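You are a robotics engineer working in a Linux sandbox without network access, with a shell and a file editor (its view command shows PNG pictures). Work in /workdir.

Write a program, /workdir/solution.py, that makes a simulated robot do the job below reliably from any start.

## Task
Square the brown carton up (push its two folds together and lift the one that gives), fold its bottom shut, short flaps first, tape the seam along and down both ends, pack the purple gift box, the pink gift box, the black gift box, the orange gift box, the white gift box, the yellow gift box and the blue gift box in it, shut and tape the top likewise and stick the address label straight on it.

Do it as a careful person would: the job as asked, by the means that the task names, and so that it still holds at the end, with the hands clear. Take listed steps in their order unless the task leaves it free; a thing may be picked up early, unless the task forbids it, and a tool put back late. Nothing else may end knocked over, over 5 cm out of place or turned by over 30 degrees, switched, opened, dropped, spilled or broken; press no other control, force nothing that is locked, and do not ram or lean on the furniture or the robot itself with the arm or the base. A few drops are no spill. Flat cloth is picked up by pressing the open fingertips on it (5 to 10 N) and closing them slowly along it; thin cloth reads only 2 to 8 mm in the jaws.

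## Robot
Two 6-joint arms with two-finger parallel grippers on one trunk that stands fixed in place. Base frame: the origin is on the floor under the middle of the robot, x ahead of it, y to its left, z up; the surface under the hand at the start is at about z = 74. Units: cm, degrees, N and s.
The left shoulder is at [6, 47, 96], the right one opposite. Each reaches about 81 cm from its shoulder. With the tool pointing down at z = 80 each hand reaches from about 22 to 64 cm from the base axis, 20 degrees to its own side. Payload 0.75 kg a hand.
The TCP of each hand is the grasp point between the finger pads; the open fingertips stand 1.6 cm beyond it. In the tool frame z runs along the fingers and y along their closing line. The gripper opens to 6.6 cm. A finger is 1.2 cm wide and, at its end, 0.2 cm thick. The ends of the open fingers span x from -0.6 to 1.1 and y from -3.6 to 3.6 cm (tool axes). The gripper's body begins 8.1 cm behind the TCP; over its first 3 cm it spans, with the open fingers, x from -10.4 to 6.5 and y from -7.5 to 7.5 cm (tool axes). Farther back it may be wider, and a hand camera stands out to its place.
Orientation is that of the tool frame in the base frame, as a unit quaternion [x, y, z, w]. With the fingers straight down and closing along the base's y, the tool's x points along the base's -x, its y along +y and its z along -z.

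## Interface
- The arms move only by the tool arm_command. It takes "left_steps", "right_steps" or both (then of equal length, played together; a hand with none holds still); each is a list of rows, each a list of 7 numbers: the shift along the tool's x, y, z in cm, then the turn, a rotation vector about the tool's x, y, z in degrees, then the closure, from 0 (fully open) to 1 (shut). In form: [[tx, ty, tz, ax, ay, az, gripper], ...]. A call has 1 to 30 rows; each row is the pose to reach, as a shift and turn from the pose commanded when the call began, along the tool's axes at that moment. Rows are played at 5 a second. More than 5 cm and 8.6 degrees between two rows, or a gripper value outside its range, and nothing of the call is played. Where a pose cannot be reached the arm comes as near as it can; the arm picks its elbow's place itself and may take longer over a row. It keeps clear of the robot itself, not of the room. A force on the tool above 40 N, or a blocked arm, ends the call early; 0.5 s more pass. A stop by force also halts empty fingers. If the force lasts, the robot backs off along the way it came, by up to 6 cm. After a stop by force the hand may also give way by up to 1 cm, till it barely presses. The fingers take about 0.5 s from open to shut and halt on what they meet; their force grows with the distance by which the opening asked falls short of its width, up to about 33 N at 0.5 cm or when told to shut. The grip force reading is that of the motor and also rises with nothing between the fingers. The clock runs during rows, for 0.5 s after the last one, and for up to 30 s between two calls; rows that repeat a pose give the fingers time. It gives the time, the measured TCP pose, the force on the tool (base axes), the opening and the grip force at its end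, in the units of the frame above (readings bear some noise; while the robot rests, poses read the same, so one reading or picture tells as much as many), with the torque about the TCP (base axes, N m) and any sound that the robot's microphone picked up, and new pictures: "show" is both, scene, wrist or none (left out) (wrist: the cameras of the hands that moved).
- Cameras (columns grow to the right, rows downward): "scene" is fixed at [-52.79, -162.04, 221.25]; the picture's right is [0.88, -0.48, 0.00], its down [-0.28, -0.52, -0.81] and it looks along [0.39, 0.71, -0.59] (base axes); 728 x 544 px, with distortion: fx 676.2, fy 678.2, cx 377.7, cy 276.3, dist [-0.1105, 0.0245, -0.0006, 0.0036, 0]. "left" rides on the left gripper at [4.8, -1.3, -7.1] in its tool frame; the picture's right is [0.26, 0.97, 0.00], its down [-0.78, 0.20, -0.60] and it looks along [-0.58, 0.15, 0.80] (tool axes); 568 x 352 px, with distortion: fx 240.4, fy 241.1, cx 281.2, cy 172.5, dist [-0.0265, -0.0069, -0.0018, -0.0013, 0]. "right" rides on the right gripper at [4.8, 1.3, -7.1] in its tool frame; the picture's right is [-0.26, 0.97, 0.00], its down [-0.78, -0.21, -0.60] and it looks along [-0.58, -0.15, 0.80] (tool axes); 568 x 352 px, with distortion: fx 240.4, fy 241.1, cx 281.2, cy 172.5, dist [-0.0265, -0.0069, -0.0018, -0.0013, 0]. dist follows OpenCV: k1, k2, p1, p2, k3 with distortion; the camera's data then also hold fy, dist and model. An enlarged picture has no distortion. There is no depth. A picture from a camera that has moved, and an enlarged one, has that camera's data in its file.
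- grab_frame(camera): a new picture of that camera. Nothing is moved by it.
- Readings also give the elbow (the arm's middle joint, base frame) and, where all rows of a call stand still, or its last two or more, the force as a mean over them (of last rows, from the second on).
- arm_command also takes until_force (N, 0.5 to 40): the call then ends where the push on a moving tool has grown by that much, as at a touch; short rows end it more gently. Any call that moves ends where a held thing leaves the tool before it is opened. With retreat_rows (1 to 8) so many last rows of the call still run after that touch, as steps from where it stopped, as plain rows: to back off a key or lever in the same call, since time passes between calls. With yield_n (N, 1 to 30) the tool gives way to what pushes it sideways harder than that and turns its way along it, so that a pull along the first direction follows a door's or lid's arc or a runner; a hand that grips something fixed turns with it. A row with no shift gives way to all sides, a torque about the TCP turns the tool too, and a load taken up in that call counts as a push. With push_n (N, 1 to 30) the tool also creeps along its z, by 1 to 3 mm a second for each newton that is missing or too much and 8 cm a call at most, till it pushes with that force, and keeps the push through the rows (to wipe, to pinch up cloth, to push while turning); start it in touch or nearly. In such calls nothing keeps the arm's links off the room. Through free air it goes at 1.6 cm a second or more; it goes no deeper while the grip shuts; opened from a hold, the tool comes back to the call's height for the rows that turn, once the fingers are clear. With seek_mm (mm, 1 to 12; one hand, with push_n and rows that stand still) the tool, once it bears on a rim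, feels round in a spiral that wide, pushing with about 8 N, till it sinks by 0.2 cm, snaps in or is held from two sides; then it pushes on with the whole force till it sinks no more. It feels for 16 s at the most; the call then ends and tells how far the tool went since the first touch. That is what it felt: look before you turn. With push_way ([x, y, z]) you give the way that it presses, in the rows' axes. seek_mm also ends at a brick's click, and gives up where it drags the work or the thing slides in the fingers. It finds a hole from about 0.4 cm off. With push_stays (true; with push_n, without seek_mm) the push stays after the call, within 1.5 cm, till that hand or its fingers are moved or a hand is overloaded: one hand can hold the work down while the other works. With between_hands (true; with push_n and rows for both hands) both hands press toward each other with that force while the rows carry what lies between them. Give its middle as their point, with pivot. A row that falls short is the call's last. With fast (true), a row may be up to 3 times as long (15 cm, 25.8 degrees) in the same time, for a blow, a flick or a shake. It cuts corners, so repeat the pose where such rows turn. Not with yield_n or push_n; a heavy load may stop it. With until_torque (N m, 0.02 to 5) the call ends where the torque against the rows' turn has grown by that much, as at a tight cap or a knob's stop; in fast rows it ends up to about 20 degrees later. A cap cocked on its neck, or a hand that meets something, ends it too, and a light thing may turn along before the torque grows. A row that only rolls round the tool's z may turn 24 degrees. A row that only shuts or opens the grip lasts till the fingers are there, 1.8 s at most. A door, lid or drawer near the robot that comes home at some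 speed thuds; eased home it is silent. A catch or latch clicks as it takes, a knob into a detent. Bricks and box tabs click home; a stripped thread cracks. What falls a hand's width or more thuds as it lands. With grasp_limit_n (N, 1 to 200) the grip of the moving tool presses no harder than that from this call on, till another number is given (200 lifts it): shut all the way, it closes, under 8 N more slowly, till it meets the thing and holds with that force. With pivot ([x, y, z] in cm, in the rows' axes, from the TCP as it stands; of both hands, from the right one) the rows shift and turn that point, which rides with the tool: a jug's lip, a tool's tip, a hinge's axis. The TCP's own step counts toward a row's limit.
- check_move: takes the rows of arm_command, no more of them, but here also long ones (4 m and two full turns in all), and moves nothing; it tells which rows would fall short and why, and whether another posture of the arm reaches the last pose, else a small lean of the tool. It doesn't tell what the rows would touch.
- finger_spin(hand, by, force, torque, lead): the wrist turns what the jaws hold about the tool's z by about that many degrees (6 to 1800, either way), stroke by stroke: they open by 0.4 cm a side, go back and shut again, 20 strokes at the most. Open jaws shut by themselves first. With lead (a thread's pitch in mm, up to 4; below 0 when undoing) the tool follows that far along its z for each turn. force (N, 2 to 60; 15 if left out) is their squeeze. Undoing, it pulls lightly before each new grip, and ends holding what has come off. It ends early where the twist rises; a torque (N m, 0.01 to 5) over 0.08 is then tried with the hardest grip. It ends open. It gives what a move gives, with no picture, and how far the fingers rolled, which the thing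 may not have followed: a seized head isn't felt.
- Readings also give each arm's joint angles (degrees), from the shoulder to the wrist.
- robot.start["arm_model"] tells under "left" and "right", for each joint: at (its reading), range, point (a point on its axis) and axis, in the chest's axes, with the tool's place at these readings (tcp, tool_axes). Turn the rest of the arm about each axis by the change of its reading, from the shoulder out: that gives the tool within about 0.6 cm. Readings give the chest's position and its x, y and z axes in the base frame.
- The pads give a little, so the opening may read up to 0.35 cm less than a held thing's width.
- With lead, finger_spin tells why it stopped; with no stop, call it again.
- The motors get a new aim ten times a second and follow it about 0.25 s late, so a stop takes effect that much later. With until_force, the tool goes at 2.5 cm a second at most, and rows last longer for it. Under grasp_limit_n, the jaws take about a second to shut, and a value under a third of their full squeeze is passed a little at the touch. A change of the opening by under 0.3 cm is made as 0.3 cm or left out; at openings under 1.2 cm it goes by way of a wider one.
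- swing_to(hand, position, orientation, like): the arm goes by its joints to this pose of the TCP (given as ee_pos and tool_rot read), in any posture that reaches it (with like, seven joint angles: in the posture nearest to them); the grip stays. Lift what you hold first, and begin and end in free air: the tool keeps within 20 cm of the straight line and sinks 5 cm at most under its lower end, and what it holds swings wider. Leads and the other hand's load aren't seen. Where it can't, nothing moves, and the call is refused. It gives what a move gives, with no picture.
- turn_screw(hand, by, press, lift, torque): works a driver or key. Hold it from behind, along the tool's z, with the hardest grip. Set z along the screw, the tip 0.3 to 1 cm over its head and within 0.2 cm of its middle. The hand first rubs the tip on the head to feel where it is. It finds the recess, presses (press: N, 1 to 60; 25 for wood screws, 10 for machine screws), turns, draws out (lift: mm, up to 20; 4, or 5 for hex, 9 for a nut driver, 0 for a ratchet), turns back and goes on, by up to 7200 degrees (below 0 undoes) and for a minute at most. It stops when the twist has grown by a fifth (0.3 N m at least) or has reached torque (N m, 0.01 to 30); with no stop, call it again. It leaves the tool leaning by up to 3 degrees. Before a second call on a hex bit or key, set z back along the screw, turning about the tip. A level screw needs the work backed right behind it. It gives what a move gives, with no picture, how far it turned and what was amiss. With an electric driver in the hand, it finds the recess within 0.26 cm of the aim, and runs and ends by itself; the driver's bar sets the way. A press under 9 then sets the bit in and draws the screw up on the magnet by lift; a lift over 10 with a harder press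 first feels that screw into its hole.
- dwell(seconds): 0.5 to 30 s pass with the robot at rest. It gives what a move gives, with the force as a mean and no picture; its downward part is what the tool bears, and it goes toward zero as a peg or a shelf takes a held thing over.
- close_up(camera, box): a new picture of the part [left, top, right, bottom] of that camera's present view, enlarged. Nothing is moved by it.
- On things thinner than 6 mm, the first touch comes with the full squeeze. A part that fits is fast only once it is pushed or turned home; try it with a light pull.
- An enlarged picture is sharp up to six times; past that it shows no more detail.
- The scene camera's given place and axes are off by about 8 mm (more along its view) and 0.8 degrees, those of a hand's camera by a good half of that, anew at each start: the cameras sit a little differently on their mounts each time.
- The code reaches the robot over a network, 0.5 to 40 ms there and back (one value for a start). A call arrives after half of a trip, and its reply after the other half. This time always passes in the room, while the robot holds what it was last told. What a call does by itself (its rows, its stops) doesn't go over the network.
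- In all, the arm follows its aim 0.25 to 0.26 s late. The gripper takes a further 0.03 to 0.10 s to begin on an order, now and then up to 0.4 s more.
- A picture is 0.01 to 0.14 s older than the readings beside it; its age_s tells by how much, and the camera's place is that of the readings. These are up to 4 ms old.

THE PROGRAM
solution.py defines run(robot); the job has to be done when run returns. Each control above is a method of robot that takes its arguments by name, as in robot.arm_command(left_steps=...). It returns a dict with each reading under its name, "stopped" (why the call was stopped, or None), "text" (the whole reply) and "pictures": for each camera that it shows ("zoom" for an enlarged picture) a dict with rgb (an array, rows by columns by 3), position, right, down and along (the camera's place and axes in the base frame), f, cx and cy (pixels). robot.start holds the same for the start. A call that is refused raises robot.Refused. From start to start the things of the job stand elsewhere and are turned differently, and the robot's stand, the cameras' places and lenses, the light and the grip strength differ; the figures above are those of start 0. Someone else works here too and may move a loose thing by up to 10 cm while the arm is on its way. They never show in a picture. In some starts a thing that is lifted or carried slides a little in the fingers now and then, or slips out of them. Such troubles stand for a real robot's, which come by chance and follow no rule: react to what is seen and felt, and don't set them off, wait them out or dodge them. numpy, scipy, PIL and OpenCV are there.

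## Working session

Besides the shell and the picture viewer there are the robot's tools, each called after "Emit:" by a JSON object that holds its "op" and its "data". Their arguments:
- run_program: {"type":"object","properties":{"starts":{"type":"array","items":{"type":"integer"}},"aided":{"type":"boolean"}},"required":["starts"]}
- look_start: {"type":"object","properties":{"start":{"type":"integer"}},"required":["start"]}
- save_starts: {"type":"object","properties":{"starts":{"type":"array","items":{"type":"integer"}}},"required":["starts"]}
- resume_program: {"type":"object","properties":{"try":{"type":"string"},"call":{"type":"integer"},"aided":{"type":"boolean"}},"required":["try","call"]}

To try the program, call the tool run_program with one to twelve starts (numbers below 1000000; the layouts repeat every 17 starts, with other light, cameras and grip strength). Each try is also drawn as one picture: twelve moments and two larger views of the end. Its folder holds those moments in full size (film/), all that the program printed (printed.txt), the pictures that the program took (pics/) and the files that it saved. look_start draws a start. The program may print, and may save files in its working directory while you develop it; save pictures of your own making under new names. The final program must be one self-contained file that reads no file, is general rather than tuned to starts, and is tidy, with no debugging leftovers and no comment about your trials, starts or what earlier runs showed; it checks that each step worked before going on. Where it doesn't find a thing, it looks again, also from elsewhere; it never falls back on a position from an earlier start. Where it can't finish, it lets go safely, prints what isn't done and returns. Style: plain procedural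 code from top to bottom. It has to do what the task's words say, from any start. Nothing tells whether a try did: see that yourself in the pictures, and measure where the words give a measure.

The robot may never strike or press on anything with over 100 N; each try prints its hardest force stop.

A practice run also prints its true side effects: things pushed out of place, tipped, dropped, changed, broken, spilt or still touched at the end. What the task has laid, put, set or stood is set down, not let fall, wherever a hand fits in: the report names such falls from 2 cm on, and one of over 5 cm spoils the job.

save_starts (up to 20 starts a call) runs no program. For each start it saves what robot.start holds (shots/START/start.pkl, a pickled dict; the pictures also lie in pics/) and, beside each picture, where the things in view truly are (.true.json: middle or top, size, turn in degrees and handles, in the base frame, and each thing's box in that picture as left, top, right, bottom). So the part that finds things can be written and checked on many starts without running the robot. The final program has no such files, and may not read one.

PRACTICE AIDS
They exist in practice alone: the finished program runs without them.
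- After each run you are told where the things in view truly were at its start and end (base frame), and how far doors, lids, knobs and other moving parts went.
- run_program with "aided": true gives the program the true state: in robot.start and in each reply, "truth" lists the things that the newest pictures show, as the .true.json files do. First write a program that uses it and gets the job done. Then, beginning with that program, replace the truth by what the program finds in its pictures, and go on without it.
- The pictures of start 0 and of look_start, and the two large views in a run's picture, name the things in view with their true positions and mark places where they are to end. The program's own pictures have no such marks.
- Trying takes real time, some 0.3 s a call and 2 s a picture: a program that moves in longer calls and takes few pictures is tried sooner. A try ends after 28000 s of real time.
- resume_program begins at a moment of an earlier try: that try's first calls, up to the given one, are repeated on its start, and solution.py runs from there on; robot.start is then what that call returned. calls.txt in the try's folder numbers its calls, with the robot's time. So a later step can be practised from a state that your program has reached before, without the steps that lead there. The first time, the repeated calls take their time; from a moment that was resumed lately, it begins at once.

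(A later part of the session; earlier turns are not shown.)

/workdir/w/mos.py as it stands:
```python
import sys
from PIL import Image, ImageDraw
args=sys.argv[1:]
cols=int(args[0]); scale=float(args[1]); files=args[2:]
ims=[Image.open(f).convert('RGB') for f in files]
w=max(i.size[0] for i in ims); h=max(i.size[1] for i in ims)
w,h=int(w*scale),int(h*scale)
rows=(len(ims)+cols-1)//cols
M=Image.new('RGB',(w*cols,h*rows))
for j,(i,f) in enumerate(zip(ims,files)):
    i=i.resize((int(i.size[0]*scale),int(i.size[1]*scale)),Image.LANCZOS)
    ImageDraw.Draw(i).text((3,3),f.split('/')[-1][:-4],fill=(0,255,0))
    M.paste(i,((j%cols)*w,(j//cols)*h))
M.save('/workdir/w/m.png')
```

View /workdir/w/m.png

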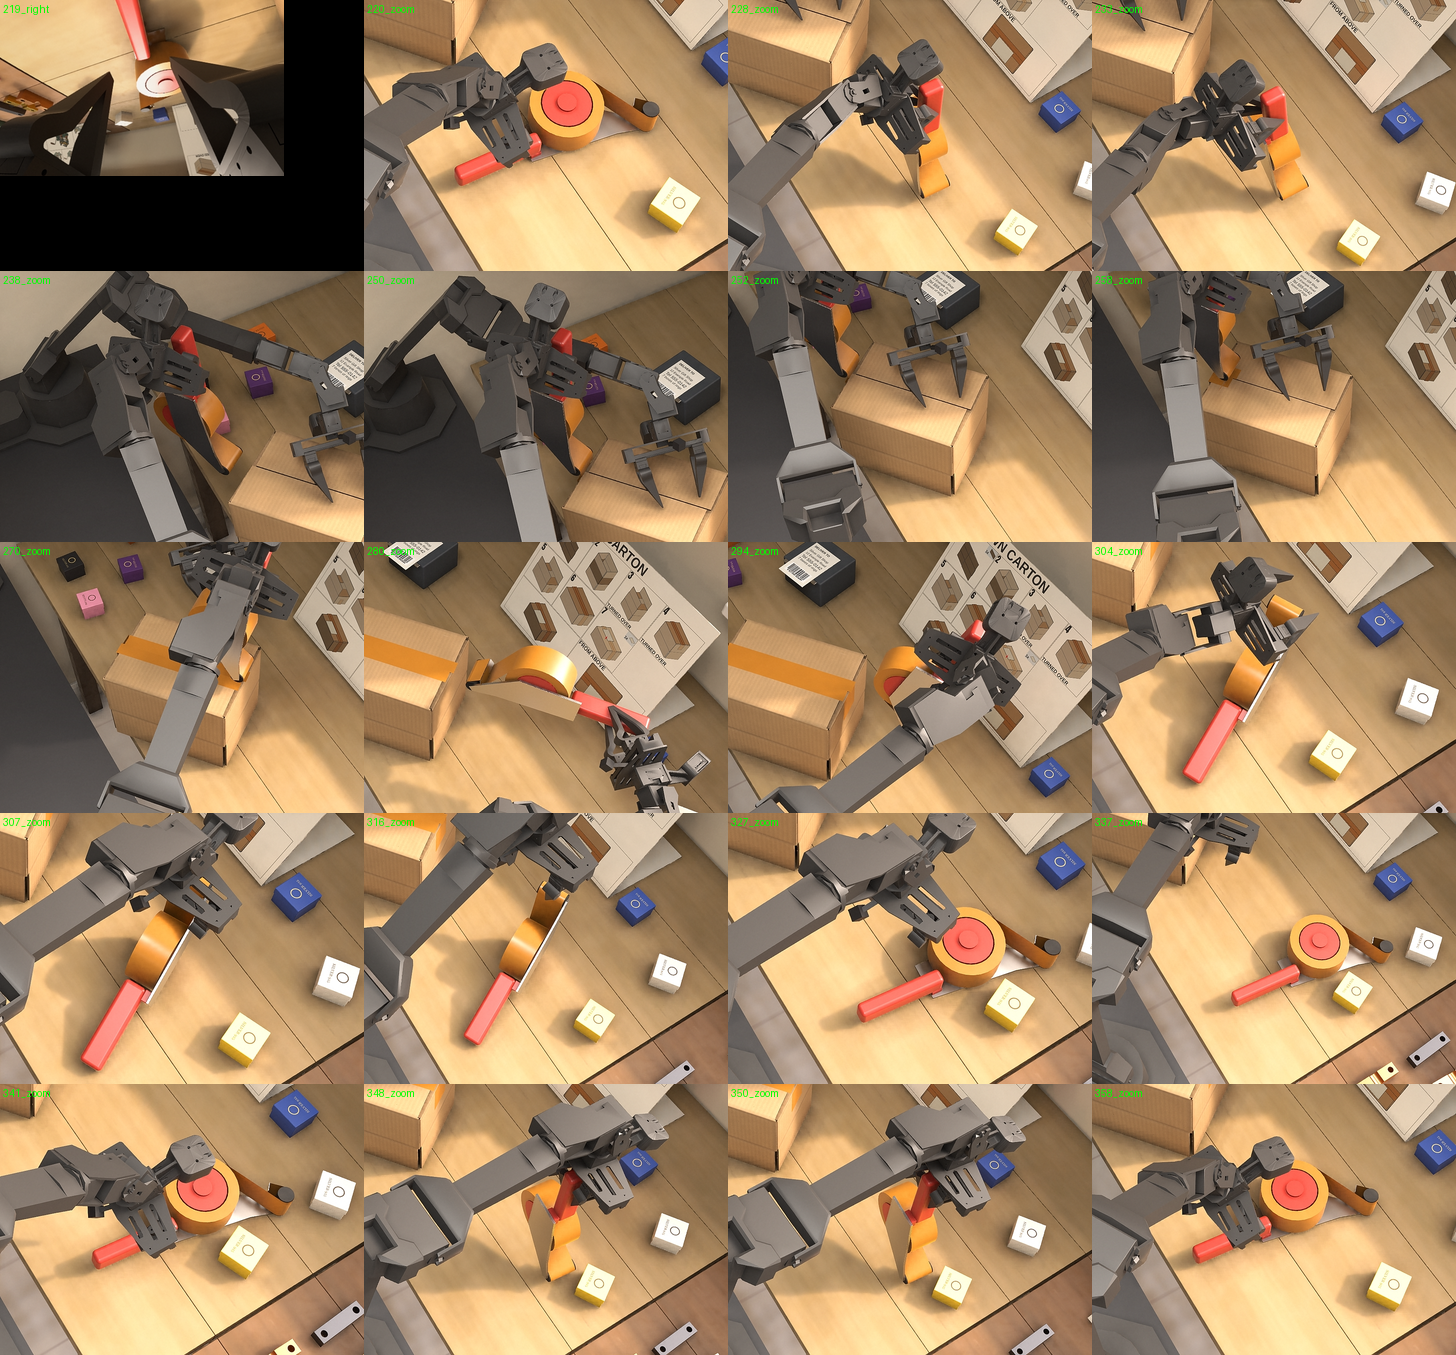

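```bash
cd /workdir/runs/167_start461/pics && python3 /workdir/w/mos.py 4 0.5 126_right.png 127_zoom.png 143_left.png 146_zoom.png 157_left.png 159_right.png 160_zoom.png 176_left.png 178_right.png 179_zoom.png 190_left.png 194_zoom.png; cd /workdir; awk '{print}' runs/167_start461/calls.txt | sed -n 138,165p; sed -n 226,345p solution.py
```

```text
138 215.6 s grab_frame
139 215.6 s close_up
140 217.2 s arm_command
141 218.6 s arm_command
142 220.2 s swing_to
143 221.4 s swing_to
144 223.3 s swing_to
145 229.9 s arm_command
146 231.6 s arm_command
147 232.3 s swing_to
148 233.0 s swing_to
149 239.6 s dwell
150 243.3 s arm_command
151 245.5 s swing_to
152 245.5 s grab_frame
153 247.5 s swing_to
154 247.5 s grab_frame
155 247.6 s close_up
156 249.8 s arm_command
157 250.9 s arm_command
158 252.6 s swing_to
159 254.8 s swing_to
160 261.4 s arm_command
161 262.7 s arm_command
162 269.3 s dwell
163 272.8 s arm_command
164 275.0 s swing_to
165 275.0 s grab_frame
def call(name, **arguments):
    reply = getattr(STATE["robot"], name)(**arguments)
    if "left_ee_pos" in reply:
        STATE["reply"] = reply
    return reply


def begin(robot):
    STATE.update(robot=robot, reply=robot.start, edge=30.0)
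    for hand in HANDS:
        STATE[hand] = dict(offsets=np.zeros(6), grip=0.0, busy=False, load=None, gift=None, held=np.zeros((0, 4)), slack=np.zeros(6))
        STATE[hand].update(q=joints(hand), goal=at(hand), aim=at(hand))


def swing(hand, q):
    """Goes straight by the joints to these angles; it also puts the known aim in step with the robot's."""
    arm = STATE[hand]
    slack = np.clip((q - joints(hand)) / 0.5, -1, 1)
    aimed = q + lead(hand, q, slack, None)
    aim = motor_pose(hand, aimed)
    reply = call("swing_to", hand=hand, position=aim[:3, 3].tolist(), like=np.insert(aimed - arm["offsets"], 2, 0.0).tolist(),
                 orientation=Rotation.from_matrix(aim[:3, :3]).as_quat().tolist())
    arm.update(goal=arm_frames(hand, q)[2], q=q, slack=slack, aim=aim)
    return not reply["stopped"]


def halt(stopped):
    """A stop changes the robot's aim for both hands: the stopped ones stay where they are, and the other takes up its goal again."""
    STATE["stop"] = STATE["reply"]["stopped"] or "out of reach"
    for hand in HANDS:
        STATE[hand]["halted"] = at(hand)
        swing(hand, joints(hand) if hand in stopped else STATE[hand]["q"])
    return False


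def steps_needed(starts, ends, cm, degrees):
    steps = [inv(A) @ B for A, B in zip(starts, ends)]
    longest = max(max(np.linalg.norm(s[:3, 3]) / cm, np.linalg.norm(rotvec(s[:3, :3])) / degrees) for s in steps)
    return max(1, int(np.ceil(longest - 1e-6)))


def within_reach(hand, T):
    """This pose, drawn up to 4 cm toward the shoulder if the arm is too short for it."""
    wrist = apply(T, -HAND_LENGTH * UP) - SHOULDER[hand]
    return shifted(T, -unit(wrist) * np.clip(np.linalg.norm(wrist) - (UPPER_ARM + FOREARM - 0.6), 0, 4))


def next_row(hand, last, T, press):
    T = within_reach(hand, T)
    q, margin = posture(hand, T, last["q"])
    if margin < -3:
        raise Trouble("the %s hand cannot reach %s" % (hand, T[:3, 3].round()))
    slack = np.clip(last["slack"] + (q - last["q"]) / 0.15, -1, 1)
    return dict(goal=T, q=q, slack=slack, aim=motor_pose(hand, q + lead(hand, q, slack, press)))


def plan_rows(ways, cm, degrees, press):
    """Cuts the hands' ways into short rows that are played together."""
    rows = [{hand: STATE[hand] for hand in ways}]
    for k in range(max(len(way) for way in ways.values())):
        starts = {hand: rows[-1][hand]["goal"] for hand in ways}
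        ends = {hand: way[min(k, len(way) - 1)] for hand, way in ways.items()}
        count = steps_needed(starts.values(), ends.values(), cm, degrees)
        for i in range(count):
            last, row = rows[-1], {}
            for hand in ways:
                pressing = press[hand][k] if isinstance(press.get(hand), list) else press.get(hand)
                row[hand] = next_row(hand, last[hand], blend(starts[hand], ends[hand], (i + 1) / count), pressing)
            parts = steps_needed([last[hand]["aim"] for hand in ways], [row[hand]["aim"] for hand in ways], 4.8, 8.3)
            rows += [{hand: dict(row[hand], aim=blend(last[hand]["aim"], row[hand]["aim"], (j + 1) / parts)) for hand in ways}
                     for j in range(parts)]
    return rows[1:]


def move(left=None, right=None, cm=3.0, degrees=6.5, press=None, hold=0, **options):
    """Takes the hands through poses in straight lines. `press` gives, by hand, a point of the tool and its force."""
    ways = {hand: way if isinstance(way, list) else [way] for hand, way in zip(HANDS, (left, right)) if way is not None}
    rows = plan_rows(ways, cm, degrees, press or {})
    rows += rows[-1:] * hold
    for first in range(0, len(rows), 30):
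        part, steps = rows[first:first + 30], {}
        for hand in ways:
            relative = [inv(STATE[hand]["aim"]) @ row[hand]["aim"] for row in part]
            steps[hand + "_steps"] = [[*T[:3, 3].tolist(), *rotvec(T[:3, :3]).tolist(), STATE[hand]["grip"]] for T in relative]
        reply = call("arm_command", **steps, **options)
        for hand in ways:
            STATE[hand].update(part[-1][hand])
        if reply["stopped"] or "out of reach" in reply["text"]:
            return halt(ways)
    return True


def land(hand, T):
    """Lowers the hand slowly to this pose, or till it touches."""
    move(**{hand: T}, cm=0.25, until_force=15)


def fingers(hand, closure, rows=3, **options):
    STATE[hand]["grip"] = closure
    call("arm_command", **{hand + "_steps": [[0, 0, 0, 0, 0, 0, closure]] * rows}, **options)


def follow(hand, way):
    """For each posture that the way can begin in: the joint angles all along it, and their least margin to the limits."""
    for q, margin in arm_postures(hand, way[0]):
        postures = [q]
        for A, B in zip(way, way[1:]):
            count = steps_needed([A], [B], 3.0, 6.0) if margin > -5 else 0
            for i in range(count):
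                q, room = posture(hand, blend(A, B, (i + 1) / count), postures[-1])
                margin = min(margin, room, 40 - np.abs(q - postures[-1]).max())
                postures.append(q)
        yield postures, margin


# ---------------------------------------------------------------- keeping clear

ROOM = {}
BERTH = 3.0
```

View /workdir/w/m.png

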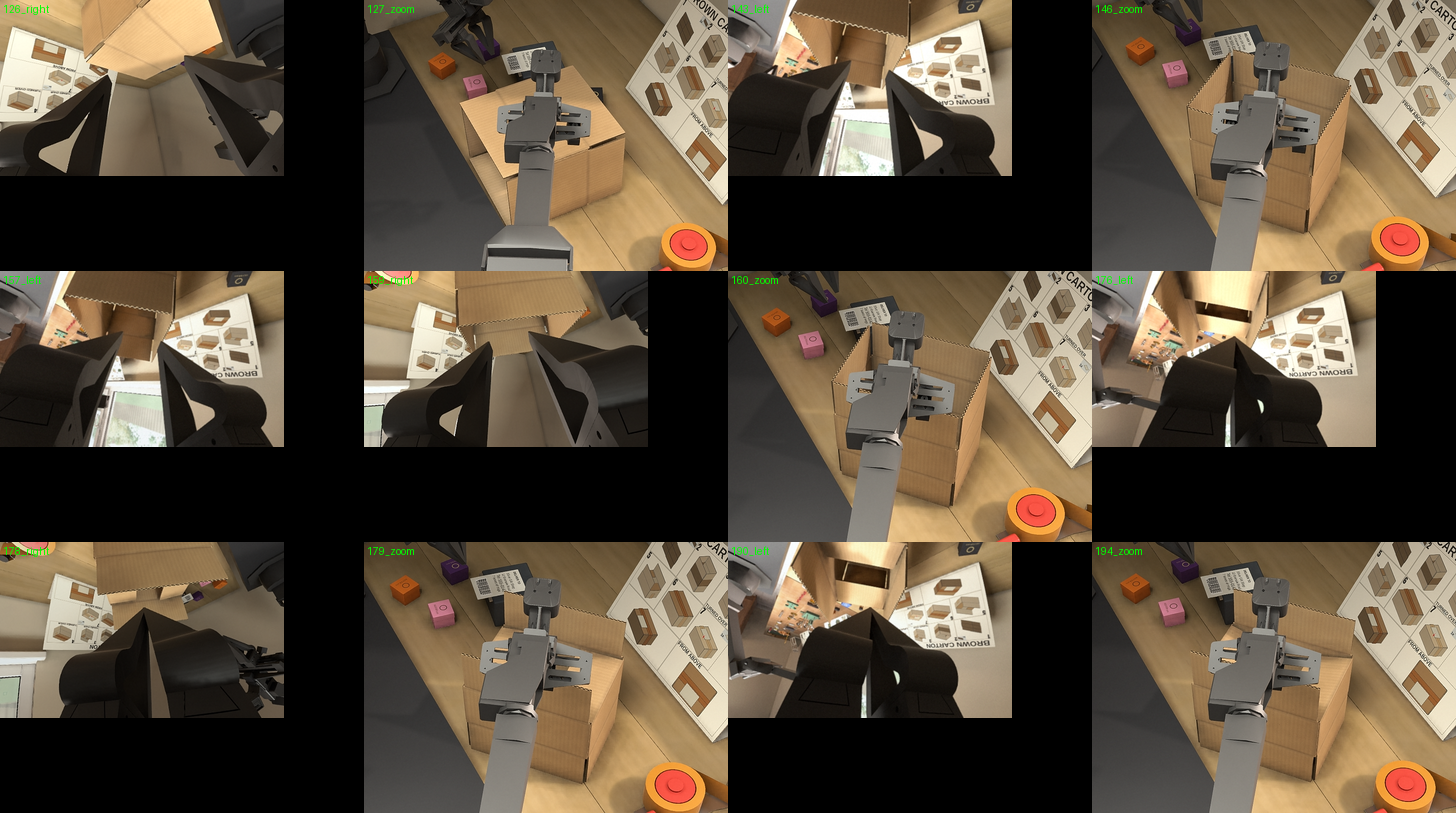

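```bash
cd /workdir && grep -nE "open\(|pickle|imread|imwrite|\.save|truth|TODO|debug|start [0-9]|trial|print\(" solution.py; echo ---; sed -n 1,22p solution.py; echo ---; sed -n 2655,2689p solution.py; echo ---; grep -n "#" solution.py | grep -v -- "-----" | cut -c1-170
```

```text
2676:                print("While clearing the %s hand: %s" % (hand, trouble))
2687:            print("Stopped: %s. Not done: %s." % (trouble, "; ".join(words for words, _ in STEPS[done:])))
---
"""Sets up a flat carton, tapes its bottom, packs seven gift boxes, tapes its top and sticks the address label on.

The things are found by fitting models of their edges to the pictures, which also calibrates the arms and the cameras.
Each step is checked by sight or touch, and repeated if it did not work. Units are cm, degrees and N, in the base frame.
The job itself is listed in STEPS, at the end of the file.
"""
import numpy as np
import cv2
from scipy.ndimage import grey_closing
from scipy.optimize import linear_sum_assignment
from scipy.spatial.transform import Rotation

HANDS = ("left", "right")
X, Y, UP = np.eye(3)
TABLE = 74.0
UPPER_ARM, FOREARM, HAND_LENGTH, ELBOW_OFFSET = 30.6, 30.0, 20.0, 11.27
JOINT_LOW = np.array([-175.0, -104.0, 2.0, -175.0, -105.0, -175.0])
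JOINT_HIGH = np.array([175.0, 70.0, 178.0, 175.0, 126.0, 175.0])
SIDE = {"left": 1.0, "right": -1.0}
SHOULDER_PLAN = np.array([6.0, 47.0, 96.0])
SHOULDER = {hand: SHOULDER_PLAN * (1, SIDE[hand], 1) for hand in HANDS}

---


def put_down(hand):
    """Sets down what the hand still holds, and opens it."""
    if hand == "right" and "gun" not in PLACES and "home" in GUN:
        return put_gun_back()
    if STATE[hand]["gift"]:
        name, K = STATE[hand]["gift"]
        PLACES[name] = vec(*at(hand)[:2, 3], 0)
        spot_ = free_spots(hand, name, [])[0]
        set_gift(hand, name, K, flat_pose(*spot_[:2], bearing_of(spot_ - SHOULDER[hand])), ways_down)
    let_go(hand, min(STATE[hand]["grip"], 0.5), 6.0 * (at(hand)[2, 3] < TABLE + 22))


def clear_away():
    """Leaves both hands empty and away from the work."""
    for hand in HANDS:
        for action in (put_down, lambda hand: stand_aside(hand, workplace()[None] * (1, 1, 0) + TABLE * UP)):
            try:
                action(hand)
            except Exception as trouble:
                print("While clearing the %s hand: %s" % (hand, trouble))


def run(robot):
    begin(robot)
    mount_cameras()
    furnish()
    for done, (_, step) in enumerate(STEPS):
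        try:
            step()
        except Exception as trouble:
            print("Stopped: %s. Not done: %s." % (trouble, "; ".join(words for words, _ in STEPS[done:])))
            break
    clear_away()
---
1482:# Its frame: x along the seam, toward the right arm; z toward the flaps that are being worked on.
2001:# Pressing on the top or on the right end, the arm gives way toward the far side, so it aims beside the seam.
2391:# Places in the carton, and the layer. They leave room for the right short flap to swing down.
2484:# Its frame: at the end that the feeder offers, with x along it.
```

Emit:
{"op": "run_program", "data": {"starts": [464,465,466,467,468,469,470,471,472,473,474,475]}}

```text
start 464: the program ran to its end; ended at 928 s after 634 calls; force stops 0; side effects: none; picture: runs/168_start464/film.png
truly, at the start (base frame, cm): purple gift box middle [26.6, 20.2, 75.9], turned -87.0 degrees; brown carton inside top [35.2, 2.5, 82.8], turned -90.0 degrees; pink gift box middle [24.4, 28.7, 75.9], turned 148.0 degrees; black gift box middle [58.2, 0.0, 75.9], turned -158.0 degrees; orange gift box middle [38.0, 39.8, 75.9], turned -177.0 degrees; white gift box middle [43.0, -51.0, 75.9], turned -14.0 degrees; yellow gift box middle [32.4, -56.6, 75.9], turned 162.0 degrees; blue gift box middle [55.4, -55.3, 75.9], turned 118.0 degrees; address label middle [51.2, 26.0, 81.5], turned -90.0 degrees; brown carton left bottom flap middle [30.7, 6.0, 74.9], turned to 0.0 degrees (shut 90.0, open 0.0); brown carton left wall middle [39.7, 6.0, 74.9], turned to 2.0 degrees (shut 90.0, open 0.0); brown carton front bottom flap middle [30.3, 2.5, 74.2], turned to 0.0 degrees (shut 90.0, open 0.0); brown carton back wall middle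 [39.7, -14.5, 75.2], turned to 178.0 degrees (shut 90.0, open 0.0); brown carton right wall middle [39.7, -18.0, 74.5], turned to 2.0 degrees (shut 90.0, open 0.0); brown carton right bottom flap middle [30.7, -18.0, 74.5], turned to -0.0 degrees (shut 90.0, open 0.0); brown carton back bottom flap middle [30.3, -14.5, 75.2], turned to 0.0 degrees (shut 90.0, open 0.0)
truly, at the end (base frame, cm): brown carton middle [44.0, 4.7, 79.2], turned -47.0 degrees; address label middle [40.5, 0.8, 84.5], turned -138.0 degrees; brown carton left top flap middle [32.7, 4.4, 83.9], turned to 89.9 degrees (shut 90.0, open 0.0); red tape gun middle [41.7, -37.4, 76.9], turned 3.0 degrees; brown carton left wall middle [29.6, 7.4, 79.2], turned to 87.8 degrees (shut 90.0, open 0.0); label feeder middle [53.8, 26.0, 77.7], turned -90.0 degrees; brown carton front top flap middle [40.9, 1.7, 84.3], turned to 90.2 degrees (shut 90.0, open 0.0); brown carton back top flap middle [34.9, -4.7, 84.3], turned to 90.2 degrees (shut 90.0, open 0.0); red spring middle [31.7, -67.0, 75.0], turned -90.0 degrees; tall bronze bearing middle [41.2, -67.0, 75.3], turned -90.0 degrees; brown carton right top flap middle [43.2, -7.4, 83.0], turned to 101.8 degrees (shut 90.0, open 0.0); red spring middle [31.7, -72.2, 75.0], turned -20.0 degrees; brown carton back wall middle [31.8, -7.7, 79.2], turned to 92.2 degrees (shut 90.0, open 0.0); brown carton back bottom flap middle [34.9, -4.7, 74.2], turned to 90.0 degrees (shut 90.0, open 0.0); low brass bearing middle [41.2, -73.0, 74.8], turned -87.0 degrees; brown carton right wall middle [46.2, -10.4, 79.2], turned to 87.8 degrees (shut 90.0, open 0.0)
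truly, parts that move: brown carton left bottom flap turns from 90 (shut) to 0 (open) degrees: 0 at the start, 0 to 162.7 on the way, 89.7 at the end; brown carton left wall turns from 90 (shut) to 0 (open) degrees: 2 at the start, 2 to 135 on the way, 87.8 at the end; brown carton front bottom flap turns from 90 (shut) to 0 (open) degrees: 0 at the start, -1.5 to 90.6 on the way, 90 at the end; brown carton back wall turns from 90 (shut) to 0 (open) degrees: 178 at the start, 45 to 178 on the way, 92.2 at the end; brown carton right wall turns from 90 (shut) to 0 (open) degrees: 2 at the start, 2 to 135 on the way, 87.8 at the end; brown carton right bottom flap turns from 90 (shut) to 0 (open) degrees: -0 at the start, -0 to 163.6 on the way, 89.7 at the end; brown carton back bottom flap turns from 90 (shut) to 0 (open) degrees: 0 at the start, -4.9 to 90.6 on the way, 90 at the end; brown carton right top flap turns from 90 (shut) to 0 (open) degrees: -0 at the start, -0 to 167.6 on the way, 101.8 at the end

start 465: the program ran to its end; ended at 984 s after 670 calls; force stops 0; side effects: none; picture: runs/168_start465/film.png
truly, at the start (base frame, cm): purple gift box middle [32.7, 23.0, 75.9], turned -93.0 degrees; brown carton inside top [40.2, 2.5, 82.8], turned -90.0 degrees; pink gift box middle [33.0, 36.4, 75.9], turned -125.0 degrees; black gift box middle [45.3, 20.3, 75.9], turned -109.0 degrees; orange gift box middle [41.0, 36.2, 75.9], turned 102.0 degrees; white gift box middle [66.3, -52.6, 75.9], turned 94.0 degrees; yellow gift box middle [50.9, -59.0, 75.9], turned -167.0 degrees; blue gift box middle [47.9, -50.2, 75.9], turned 120.0 degrees; address label middle [56.2, 26.0, 81.5], turned -90.0 degrees; brown carton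 left bottom flap middle [35.7, 6.0, 74.9], turned to 0.0 degrees (shut 90.0, open 0.0); brown carton back bottom flap middle [35.3, -14.5, 75.2], turned to 0.0 degrees (shut 90.0, open 0.0); brown carton right bottom flap middle [35.7, -18.0, 74.5], turned to -0.0 degrees (shut 90.0, open 0.0); brown carton back wall middle [44.7, -14.5, 75.2], turned to 178.0 degrees (shut 90.0, open 0.0); brown carton right wall middle [44.7, -18.0, 74.5], turned to 2.0 degrees (shut 90.0, open 0.0); brown carton front bottom flap middle [35.3, 2.5, 74.2], turned to 0.0 degrees (shut 90.0, open 0.0); brown carton left wall middle [44.7, 6.0, 74.9], turned to 2.0 degrees (shut 90.0, open 0.0)
truly, at the end (base frame, cm): brown carton middle [44.7, 4.3, 79.2], turned -47.0 degrees; address label middle [41.3, 0.8, 84.5], turned -138.0 degrees; brown carton left top flap middle [33.3, 4.1, 83.9], turned to 89.9 degrees (shut 90.0, open 0.0); brown carton left wall middle [30.3, 7.1, 79.2], turned to 87.7 degrees (shut 90.0, open 0.0); brown carton front top flap middle [41.6, 1.4, 84.3], turned to 90.1 degrees (shut 90.0, open 0.0); label feeder middle [58.8, 26.0, 77.7], turned -90.0 degrees; brown carton back wall middle [32.4, -7.9, 79.2], turned to 92.3 degrees (shut 90.0, open 0.0); brown carton back top flap middle [35.6, -5.0, 84.3], turned to 90.1 degrees (shut 90.0, open 0.0); red tape gun middle [47.8, -37.3, 76.9], turned 3.0 degrees; red spring middle [36.7, -67.0, 75.0], turned -90.0 degrees
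truly, parts that move: brown carton left bottom flap turns from 90 (shut) to 0 (open) degrees: 0 at the start, 0 to 162.3 on the way, 89.7 at the end; brown carton back bottom flap turns from 90 (shut) to 0 (open) degrees: 0 at the start, -2.8 to 90.6 on the way, 90.1 at the end; brown carton right bottom flap turns from 90 (shut) to 0 (open) degrees: -0 at the start, -0 to 163 on the way, 89.7 at the end; brown carton back wall turns from 90 (shut) to 0 (open) degrees: 178 at the start, 45 to 178 on the way, 92.3 at the end; brown carton right wall turns from 90 (shut) to 0 (open) degrees: 2 at the start, 2 to 135 on the way, 87.7 at the end; brown carton front bottom flap turns from 90 (shut) to 0 (open) degrees: 0 at the start, -1.5 to 90.6 on the way, 90 at the end; brown carton left wall turns from 90 (shut) to 0 (open) degrees: 2 at the start, 2 to 135 on the way, 87.7 at the end; brown carton back top flap turns from 90 (shut) to 0 (open) degrees: 0 at the start, -80.6 to 90.6 on the way, 90.1 at the end

start 466: the program ran to its end; ended at 910 s after 614 calls; force stops 0; side effects: none; picture: runs/168_start466/film.png
truly, at the start (base frame, cm): purple gift box middle [26.1, 29.6, 75.9], turned -142.0 degrees; brown carton inside top [30.6, 5.5, 82.8], turned -91.0 degrees; pink gift box middle [28.9, 42.7, 75.9], turned 164.0 degrees; black gift box middle [42.0, 24.6, 75.9], turned 43.0 degrees; orange gift box middle [38.4, 36.3, 75.9], turned 101.0 degrees; white gift box middle [46.3, -51.6, 75.9], turned 138.0 degrees; yellow gift box middle [57.4, -51.6, 75.9], turned 12.0 degrees; blue gift box middle [37.9, -51.8, 75.9], turned 97.0 degrees; address label middle [57.4, 27.1, 81.5], turned -67.0 degrees; brown carton back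 wall middle [34.8, -11.5, 75.2], turned to 178.0 degrees (shut 90.0, open 0.0); brown carton right wall middle [34.7, -15.1, 74.5], turned to 2.0 degrees (shut 90.0, open 0.0); brown carton back bottom flap middle [25.4, -11.4, 75.2], turned to 0.0 degrees (shut 90.0, open 0.0); brown carton back top flap middle [44.1, -11.7, 75.2], turned to 0.0 degrees (shut 90.0, open 0.0); brown carton right bottom flap middle [25.7, -14.9, 74.5], turned to -0.0 degrees (shut 90.0, open 0.0); brown carton left wall middle [35.2, 9.0, 74.9], turned to 2.0 degrees (shut 90.0, open 0.0); brown carton left bottom flap middle [26.2, 9.1, 74.9], turned to 0.0 degrees (shut 90.0, open 0.0)
truly, at the end (base frame, cm): brown carton middle [44.0, 3.2, 79.2], turned -48.0 degrees; address label middle [40.6, -0.3, 84.5], turned -138.0 degrees; brown carton left top flap middle [32.6, 3.1, 83.9], turned to 89.9 degrees (shut 90.0, open 0.0); brown carton left wall middle [29.6, 6.1, 79.2], turned to 87.7 degrees (shut 90.0, open 0.0); brown carton front top flap middle [40.8, 0.3, 84.3], turned to 90.1 degrees (shut 90.0, open 0.0); red spring middle [31.7, -62.0, 75.0], turned -90.0 degrees; label feeder middle [59.8, 28.1, 77.7], turned -67.0 degrees; red tape gun middle [46.8, -32.2, 76.9], turned 30.0 degrees; tall bronze bearing middle [41.2, -62.0, 75.3], turned -90.0 degrees; red spring middle [31.7, -67.2, 75.0], turned -20.0 degrees; brown carton back top flap middle [34.8, -6.0, 84.3], turned to 90.1 degrees (shut 90.0, open 0.0); low brass bearing middle [41.2, -68.0, 74.8], turned -87.0 degrees; red spring middle [31.7, -72.4, 75.0], turned 50.0 degrees; brown carton right top flap middle [43.1, -8.9, 83.0], turned to 101.7 degrees (shut 90.0, open 0.0); dark bearing cap middle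 [52.7, -62.5, 74.9], turned -87.0 degrees; brown carton back wall middle [31.6, -8.9, 79.2], turned to 92.3 degrees (shut 90.0, open 0.0)
truly, parts that move: brown carton back wall turns from 90 (shut) to 0 (open) degrees: 178 at the start, 45 to 178 on the way, 92.3 at the end; brown carton right wall turns from 90 (shut) to 0 (open) degrees: 2 at the start, 2 to 135 on the way, 87.7 at the end; brown carton back bottom flap turns from 90 (shut) to 0 (open) degrees: 0 at the start, -4.5 to 90.6 on the way, 90 at the end; brown carton back top flap turns from 90 (shut) to 0 (open) degrees: 0 at the start, -81 to 90.6 on the way, 90.1 at the end; brown carton right bottom flap turns from 90 (shut) to 0 (open) degrees: -0 at the start, -0 to 163.1 on the way, 89.7 at the end; brown carton left wall turns from 90 (shut) to 0 (open) degrees: 2 at the start, 2 to 135 on the way, 87.7 at the end; brown carton left bottom flap turns from 90 (shut) to 0 (open) degrees: 0 at the start, 0 to 162.6 on the way, 89.7 at the end; brown carton front bottom flap turns from 90 (shut) to 0 (open) degrees: 0 at the start, -1.5 to 90.6 on the way, 90 at the end

start 467: the program ran to its end; ended at 958 s after 640 calls; force stops 0; side effects: none; picture: runs/168_start467/film.png
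truly, at the start (base frame, cm): purple gift box middle [31.1, 24.6, 75.9], turned 59.0 degrees; brown carton inside top [34.8, 1.6, 82.8], turned -80.0 degrees; pink gift box middle [30.6, 40.3, 75.9], turned 74.0 degrees; black gift box middle [39.9, 22.8, 75.9], turned 163.0 degrees; orange gift box middle [41.1, 42.6, 75.9], turned 170.0 degrees; white gift box middle [44.6, -48.5, 75.9], turned -71.0 degrees; yellow gift box middle [40.5, -56.2, 75.9], turned 9.0 degrees; blue gift box middle [73.1, -49.1, 75.9], turned -163.0 degrees; address label middle [65.3, 25.1, 81.5], turned -71.0 degrees; brown carton back bottom flap middle [32.8, -15.9, 75.2], turned to 0.0 degrees (shut 90.0, open 0.0); brown carton back wall middle [42.1, -14.4, 75.2], turned to 178.0 degrees (shut 90.0, open 0.0); brown carton left wall middle [38.7, 5.8, 74.9], turned to 2.0 degrees (shut 90.0, open 0.0); brown carton left bottom flap middle [29.8, 4.3, 74.9], turned to 0.0 degrees (shut 90.0, open 0.0); brown carton right bottom flap middle [33.8, -19.3, 74.5], turned to -0.0 degrees (shut 90.0, open 0.0); brown carton front bottom flap middle [30.0, 0.8, 74.2], turned to 0.0 degrees (shut 90.0, open 0.0); brown carton left top flap middle [47.5, 7.3, 74.9], turned to 0.0 degrees (shut 90.0, open 0.0)
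truly, at the end (base frame, cm): brown carton middle [45.4, 4.4, 79.2], turned -47.0 degrees; address label middle [41.9, 0.7, 84.5], turned -138.0 degrees; brown carton left top flap middle [34.0, 4.2, 83.9], turned to 89.9 degrees (shut 90.0, open 0.0); brown carton left wall middle [30.9, 7.3, 79.2], turned to 87.7 degrees (shut 90.0, open 0.0); brown carton front top flap middle [42.2, 1.5, 84.3], turned to 90.2 degrees (shut 90.0, open 0.0); brown carton back top flap middle [36.2, -4.9, 84.3], turned to 90.2 degrees (shut 90.0, open 0.0); label feeder middle [67.8, 25.9, 77.7], turned -72.0 degrees; brown carton right top flap middle [44.5, -7.6, 82.9], turned to 103.1 degrees (shut 90.0, open 0.0); brown carton back wall middle [33.1, -7.8, 79.2], turned to 92.3 degrees (shut 90.0, open 0.0); brown carton right wall middle [47.5, -10.6, 79.2], turned to 87.7 degrees (shut 90.0, open 0.0)
truly, parts that move: brown carton back bottom flap turns from 90 (shut) to 0 (open) degrees: 0 at the start, -4.5 to 90.5 on the way, 90 at the end; brown carton back wall turns from 90 (shut) to 0 (open) degrees: 178 at the start, 45 to 178 on the way, 92.3 at the end; brown carton left wall turns from 90 (shut) to 0 (open) degrees: 2 at the start, 2 to 135 on the way, 87.7 at the end; brown carton left bottom flap turns from 90 (shut) to 0 (open) degrees: 0 at the start, 0 to 162.4 on the way, 89.7 at the end; brown carton right bottom flap turns from 90 (shut) to 0 (open) degrees: -0 at the start, -0 to 163.7 on the way, 89.7 at the end; brown carton front bottom flap turns from 90 (shut) to 0 (open) degrees: 0 at the start, -1.5 to 90.5 on the way, 90 at the end; brown carton left top flap turns from 90 (shut) to 0 (open) degrees: 0 at the start, 0 to 100.2 on the way, 89.9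 at the end; brown carton back top flap turns from 90 (shut) to 0 (open) degrees: 0 at the start, -83.2 to 90.6 on the way, 90.2 at the end

start 468: the program ran to its end; ended at 953 s after 643 calls; force stops 0; side effects: none; picture: runs/168_start468/film.png
truly, at the start (base frame, cm): brown carton middle [31.7, 3.4, 74.2], turned -70.0 degrees; purple gift box middle [29.1, 25.8, 75.9], turned -6.0 degrees; brown carton inside top [27.5, 1.9, 82.8], turned -70.0 degrees; pink gift box middle [25.9, 41.0, 75.9], turned -132.0 degrees; black gift box middle [37.9, 23.2, 75.9], turned -122.0 degrees; orange gift box middle [35.5, 36.3, 75.9], turned 116.0 degrees; white gift box middle [36.6, -48.9, 75.9], turned -130.0 degrees; yellow gift box middle [48.9, -55.7, 75.9], turned 14.0 degrees; blue gift box middle [27.2, -50.7, 75.9], turned 168.0 degrees; address label middle [49.3, 25.2, 81.5], turned -53.0 degrees; brown carton back wall middle [37.5, -12.6, 75.2], turned to 178.0 degrees (shut 90.0, open 0.0); brown carton left wall middle [30.5, 6.7, 74.9], turned to 2.0 degrees (shut 90.0, open 0.0); brown carton left top flap middle [38.9, 9.8, 74.9], turned to 0.0 degrees (shut 90.0, open 0.0); brown carton back bottom flap middle [28.7, -15.8, 75.2], turned to 0.0 degrees (shut 90.0, open 0.0); red tape gun middle [41.3, -35.1, 76.9], turned 9.0 degrees; brown carton front top flap middle [40.5, 6.6, 74.2], turned to 0.0 degrees (shut 90.0, open 0.0)
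truly, at the end (base frame, cm): brown carton middle [44.1, 4.4, 79.2], turned -48.0 degrees; address label middle [40.5, 0.8, 84.5], turned -138.0 degrees; label feeder middle [51.3, 26.7, 77.7], turned -53.0 degrees; brown carton left top flap middle [32.7, 4.3, 83.9], turned to 89.9 degrees (shut 90.0, open 0.0); brown carton left wall middle [29.7, 7.4, 79.2], turned to 87.7 degrees (shut 90.0, open 0.0); brown carton front top flap middle [40.9, 1.5, 84.3], turned to 90.2 degrees (shut 90.0, open 0.0); red tape gun middle [42.6, -34.7, 76.9], turned 10.0 degrees; brown carton back wall middle [31.6, -7.7, 79.2], turned to 92.3 degrees (shut 90.0, open 0.0); brown carton back top flap middle [34.8, -4.8, 84.3], turned to 90.2 degrees (shut 90.0, open 0.0); brown carton left bottom flap middle [32.7, 4.3, 74.5], turned to 89.7 degrees (shut 90.0, open 0.0); brown carton right top flap middle [43.1, -7.7, 83.1], turned to 100.9 degrees (shut 90.0, open 0.0); brown carton right wall middle [46.0, -10.7, 79.2], turned to 87.7 degrees (shut 90.0, open 0.0); red spring middle [31.7, -67.0, 75.0], turned -90.0 degrees
truly, parts that move: brown carton back wall turns from 90 (shut) to 0 (open) degrees: 178 at the start, 45 to 178 on the way, 92.3 at the end; brown carton left wall turns from 90 (shut) to 0 (open) degrees: 2 at the start, 2 to 135 on the way, 87.7 at the end; brown carton left top flap turns from 90 (shut) to 0 (open) degrees: 0 at the start, 0 to 100.2 on the way, 89.9 at the end; brown carton back bottom flap turns from 90 (shut) to 0 (open) degrees: 0 at the start, -5.7 to 90.6 on the way, 90 at the end; brown carton front top flap turns from 90 (shut) to 0 (open) degrees: 0 at the start, -79.8 to 90.3 on the way, 90.2 at the end; brown carton back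 top flap turns from 90 (shut) to 0 (open) degrees: 0 at the start, -79.8 to 90.5 on the way, 90.2 at the end; brown carton front bottom flap turns from 90 (shut) to 0 (open) degrees: 0 at the start, -1.5 to 90.6 on the way, 90 at the end; brown carton left bottom flap turns from 90 (shut) to 0 (open) degrees: 0 at the start, 0 to 162.7 on the way, 89.7 at the end

start 469: the program ran to its end; ended at 1017 s after 673 calls; force stops 0; side effects: none; picture: runs/168_start469/film.png
truly, at the start (base frame, cm): brown carton middle [37.5, 1.4, 74.2], turned -74.0 degrees; purple gift box middle [40.8, 28.7, 75.9], turned 134.0 degrees; brown carton inside top [33.2, 0.2, 82.8], turned -74.0 degrees; pink gift box middle [32.0, 34.3, 75.9], turned -99.0 degrees; black gift box middle [33.2, 18.8, 75.9], turned -52.0 degrees; orange gift box middle [61.1, 5.8, 75.9], turned 130.0 degrees; white gift box middle [69.2, -52.4, 75.9], turned -145.0 degrees; yellow gift box middle [52.1, -52.7, 75.9], turned -158.0 degrees; blue gift box middle [73.2, -38.5, 75.9], turned 94.0 degrees; address label middle [59.4, 27.7, 81.5], turned -77.0 degrees; brown carton back bottom flap middle [33.2, -17.5, 75.2], turned to 0.0 degrees (shut 90.0, open 0.0); brown carton right bottom flap middle [34.6, -20.8, 74.5], turned to -0.0 degrees (shut 90.0, open 0.0); brown carton back wall middle [42.2, -14.9, 75.2], turned to 178.0 degrees (shut 90.0, open 0.0); brown carton front bottom flap middle [28.5, -1.2, 74.2], turned to 0.0 degrees (shut 90.0, open 0.0); brown carton left bottom flap middle [27.9, 2.3, 74.9], turned to 0.0 degrees (shut 90.0, open 0.0); brown carton left wall middle [36.5, 4.8, 74.9], turned to 2.0 degrees (shut 90.0, open 0.0)
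truly, at the end (base frame, cm): brown carton middle [44.0, 3.3, 79.2], turned -47.0 degrees; address label middle [40.8, -0.1, 84.5], turned -137.0 degrees; brown carton left top flap middle [32.6, 2.9, 83.9], turned to 89.9 degrees (shut 90.0, open 0.0); brown carton left wall middle [29.5, 6.0, 79.2], turned to 87.7 degrees (shut 90.0, open 0.0); brown carton front top flap middle [40.9, 0.4, 84.3], turned to 90.1 degrees (shut 90.0, open 0.0); label feeder middle [61.9, 28.3, 77.7], turned -77.0 degrees; brown carton back top flap middle [35.0, -6.1, 84.3], turned to 90.1 degrees (shut 90.0, open 0.0); brown carton right top flap middle [43.3, -8.8, 83.0], turned to 102.1 degrees (shut 90.0, open 0.0); red tape gun middle [44.5, -33.9, 76.9], turned -6.0 degrees; brown carton back wall middle [31.8, -9.1, 79.2], turned to 92.3 degrees (shut 90.0, open 0.0); brown carton back bottom flap middle [35.0, -6.1, 74.2], turned to 90.0 degrees (shut 90.0, open 0.0); brown carton right bottom flap middle [43.2, -8.7, 74.5], turned to 89.7 degrees (shut 90.0, open 0.0); brown carton right wall middle [46.3, -11.7, 79.2], turned to 87.7 degrees (shut 90.0, open 0.0)
truly, parts that move: brown carton back bottom flap turns from 90 (shut) to 0 (open) degrees: 0 at the start, -4.4 to 90.6 on the way, 90 at the end; brown carton right bottom flap turns from 90 (shut) to 0 (open) degrees: -0 at the start, -0 to 162.9 on the way, 89.7 at the end; brown carton back wall turns from 90 (shut) to 0 (open) degrees: 178 at the start, 45 to 178 on the way, 92.3 at the end; brown carton front bottom flap turns from 90 (shut) to 0 (open) degrees: 0 at the start, -1.5 to 90.6 on the way, 90 at the end; brown carton left bottom flap turns from 90 (shut) to 0 (open) degrees: 0 at the start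, 0 to 162 on the way, 89.7 at the end; brown carton left wall turns from 90 (shut) to 0 (open) degrees: 2 at the start, 2 to 135 on the way, 87.7 at the end; brown carton back top flap turns from 90 (shut) to 0 (open) degrees: 0 at the start, -81.1 to 90.6 on the way, 90.1 at the end; brown carton left top flap turns from 90 (shut) to 0 (open) degrees: 0 at the start, 0 to 100 on the way, 89.9 at the end

start 470: the program ran to its end; ended at 1036 s after 708 calls; force stops 0; side effects: none; picture: runs/168_start470/film.png
truly, at the start (base frame, cm): purple gift box middle [38.9, 48.1, 75.9], turned -180.0 degrees; pink gift box middle [26.5, 36.0, 75.9], turned -167.0 degrees; black gift box middle [54.3, 16.5, 75.9], turned 94.0 degrees; orange gift box middle [37.5, 36.9, 75.9], turned -27.0 degrees; white gift box middle [36.2, -45.2, 75.9], turned -84.0 degrees; yellow gift box middle [72.6, -36.1, 75.9], turned 73.0 degrees; blue gift box middle [65.0, -26.1, 75.9], turned -179.0 degrees; address label middle [50.6, 34.7, 81.5], turned -83.0 degrees; brown carton back bottom flap middle [32.5, -7.6, 75.2], turned to 0.0 degrees (shut 90.0, open 0.0); brown carton right bottom flap middle [34.1, -10.8, 74.5], turned to -0.0 degrees (shut 90.0, open 0.0); brown carton back wall middle [41.2, -4.2, 75.2], turned to 178.0 degrees (shut 90.0, open 0.0); label feeder middle [53.2, 35.0, 77.7], turned -83.0 degrees; brown carton back top flap middle [50.0, -0.8, 75.2], turned to 0.0 degrees (shut 90.0, open 0.0); brown carton left top flap middle [42.1, 18.2, 74.9], turned to 0.0 degrees (shut 90.0, open 0.0); red tape gun middle [39.1, -31.7, 76.9], turned 8.0 degrees; brown carton front bottom flap middle [26.3, 8.2, 74.2], turned to 0.0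 degrees (shut 90.0, open 0.0)
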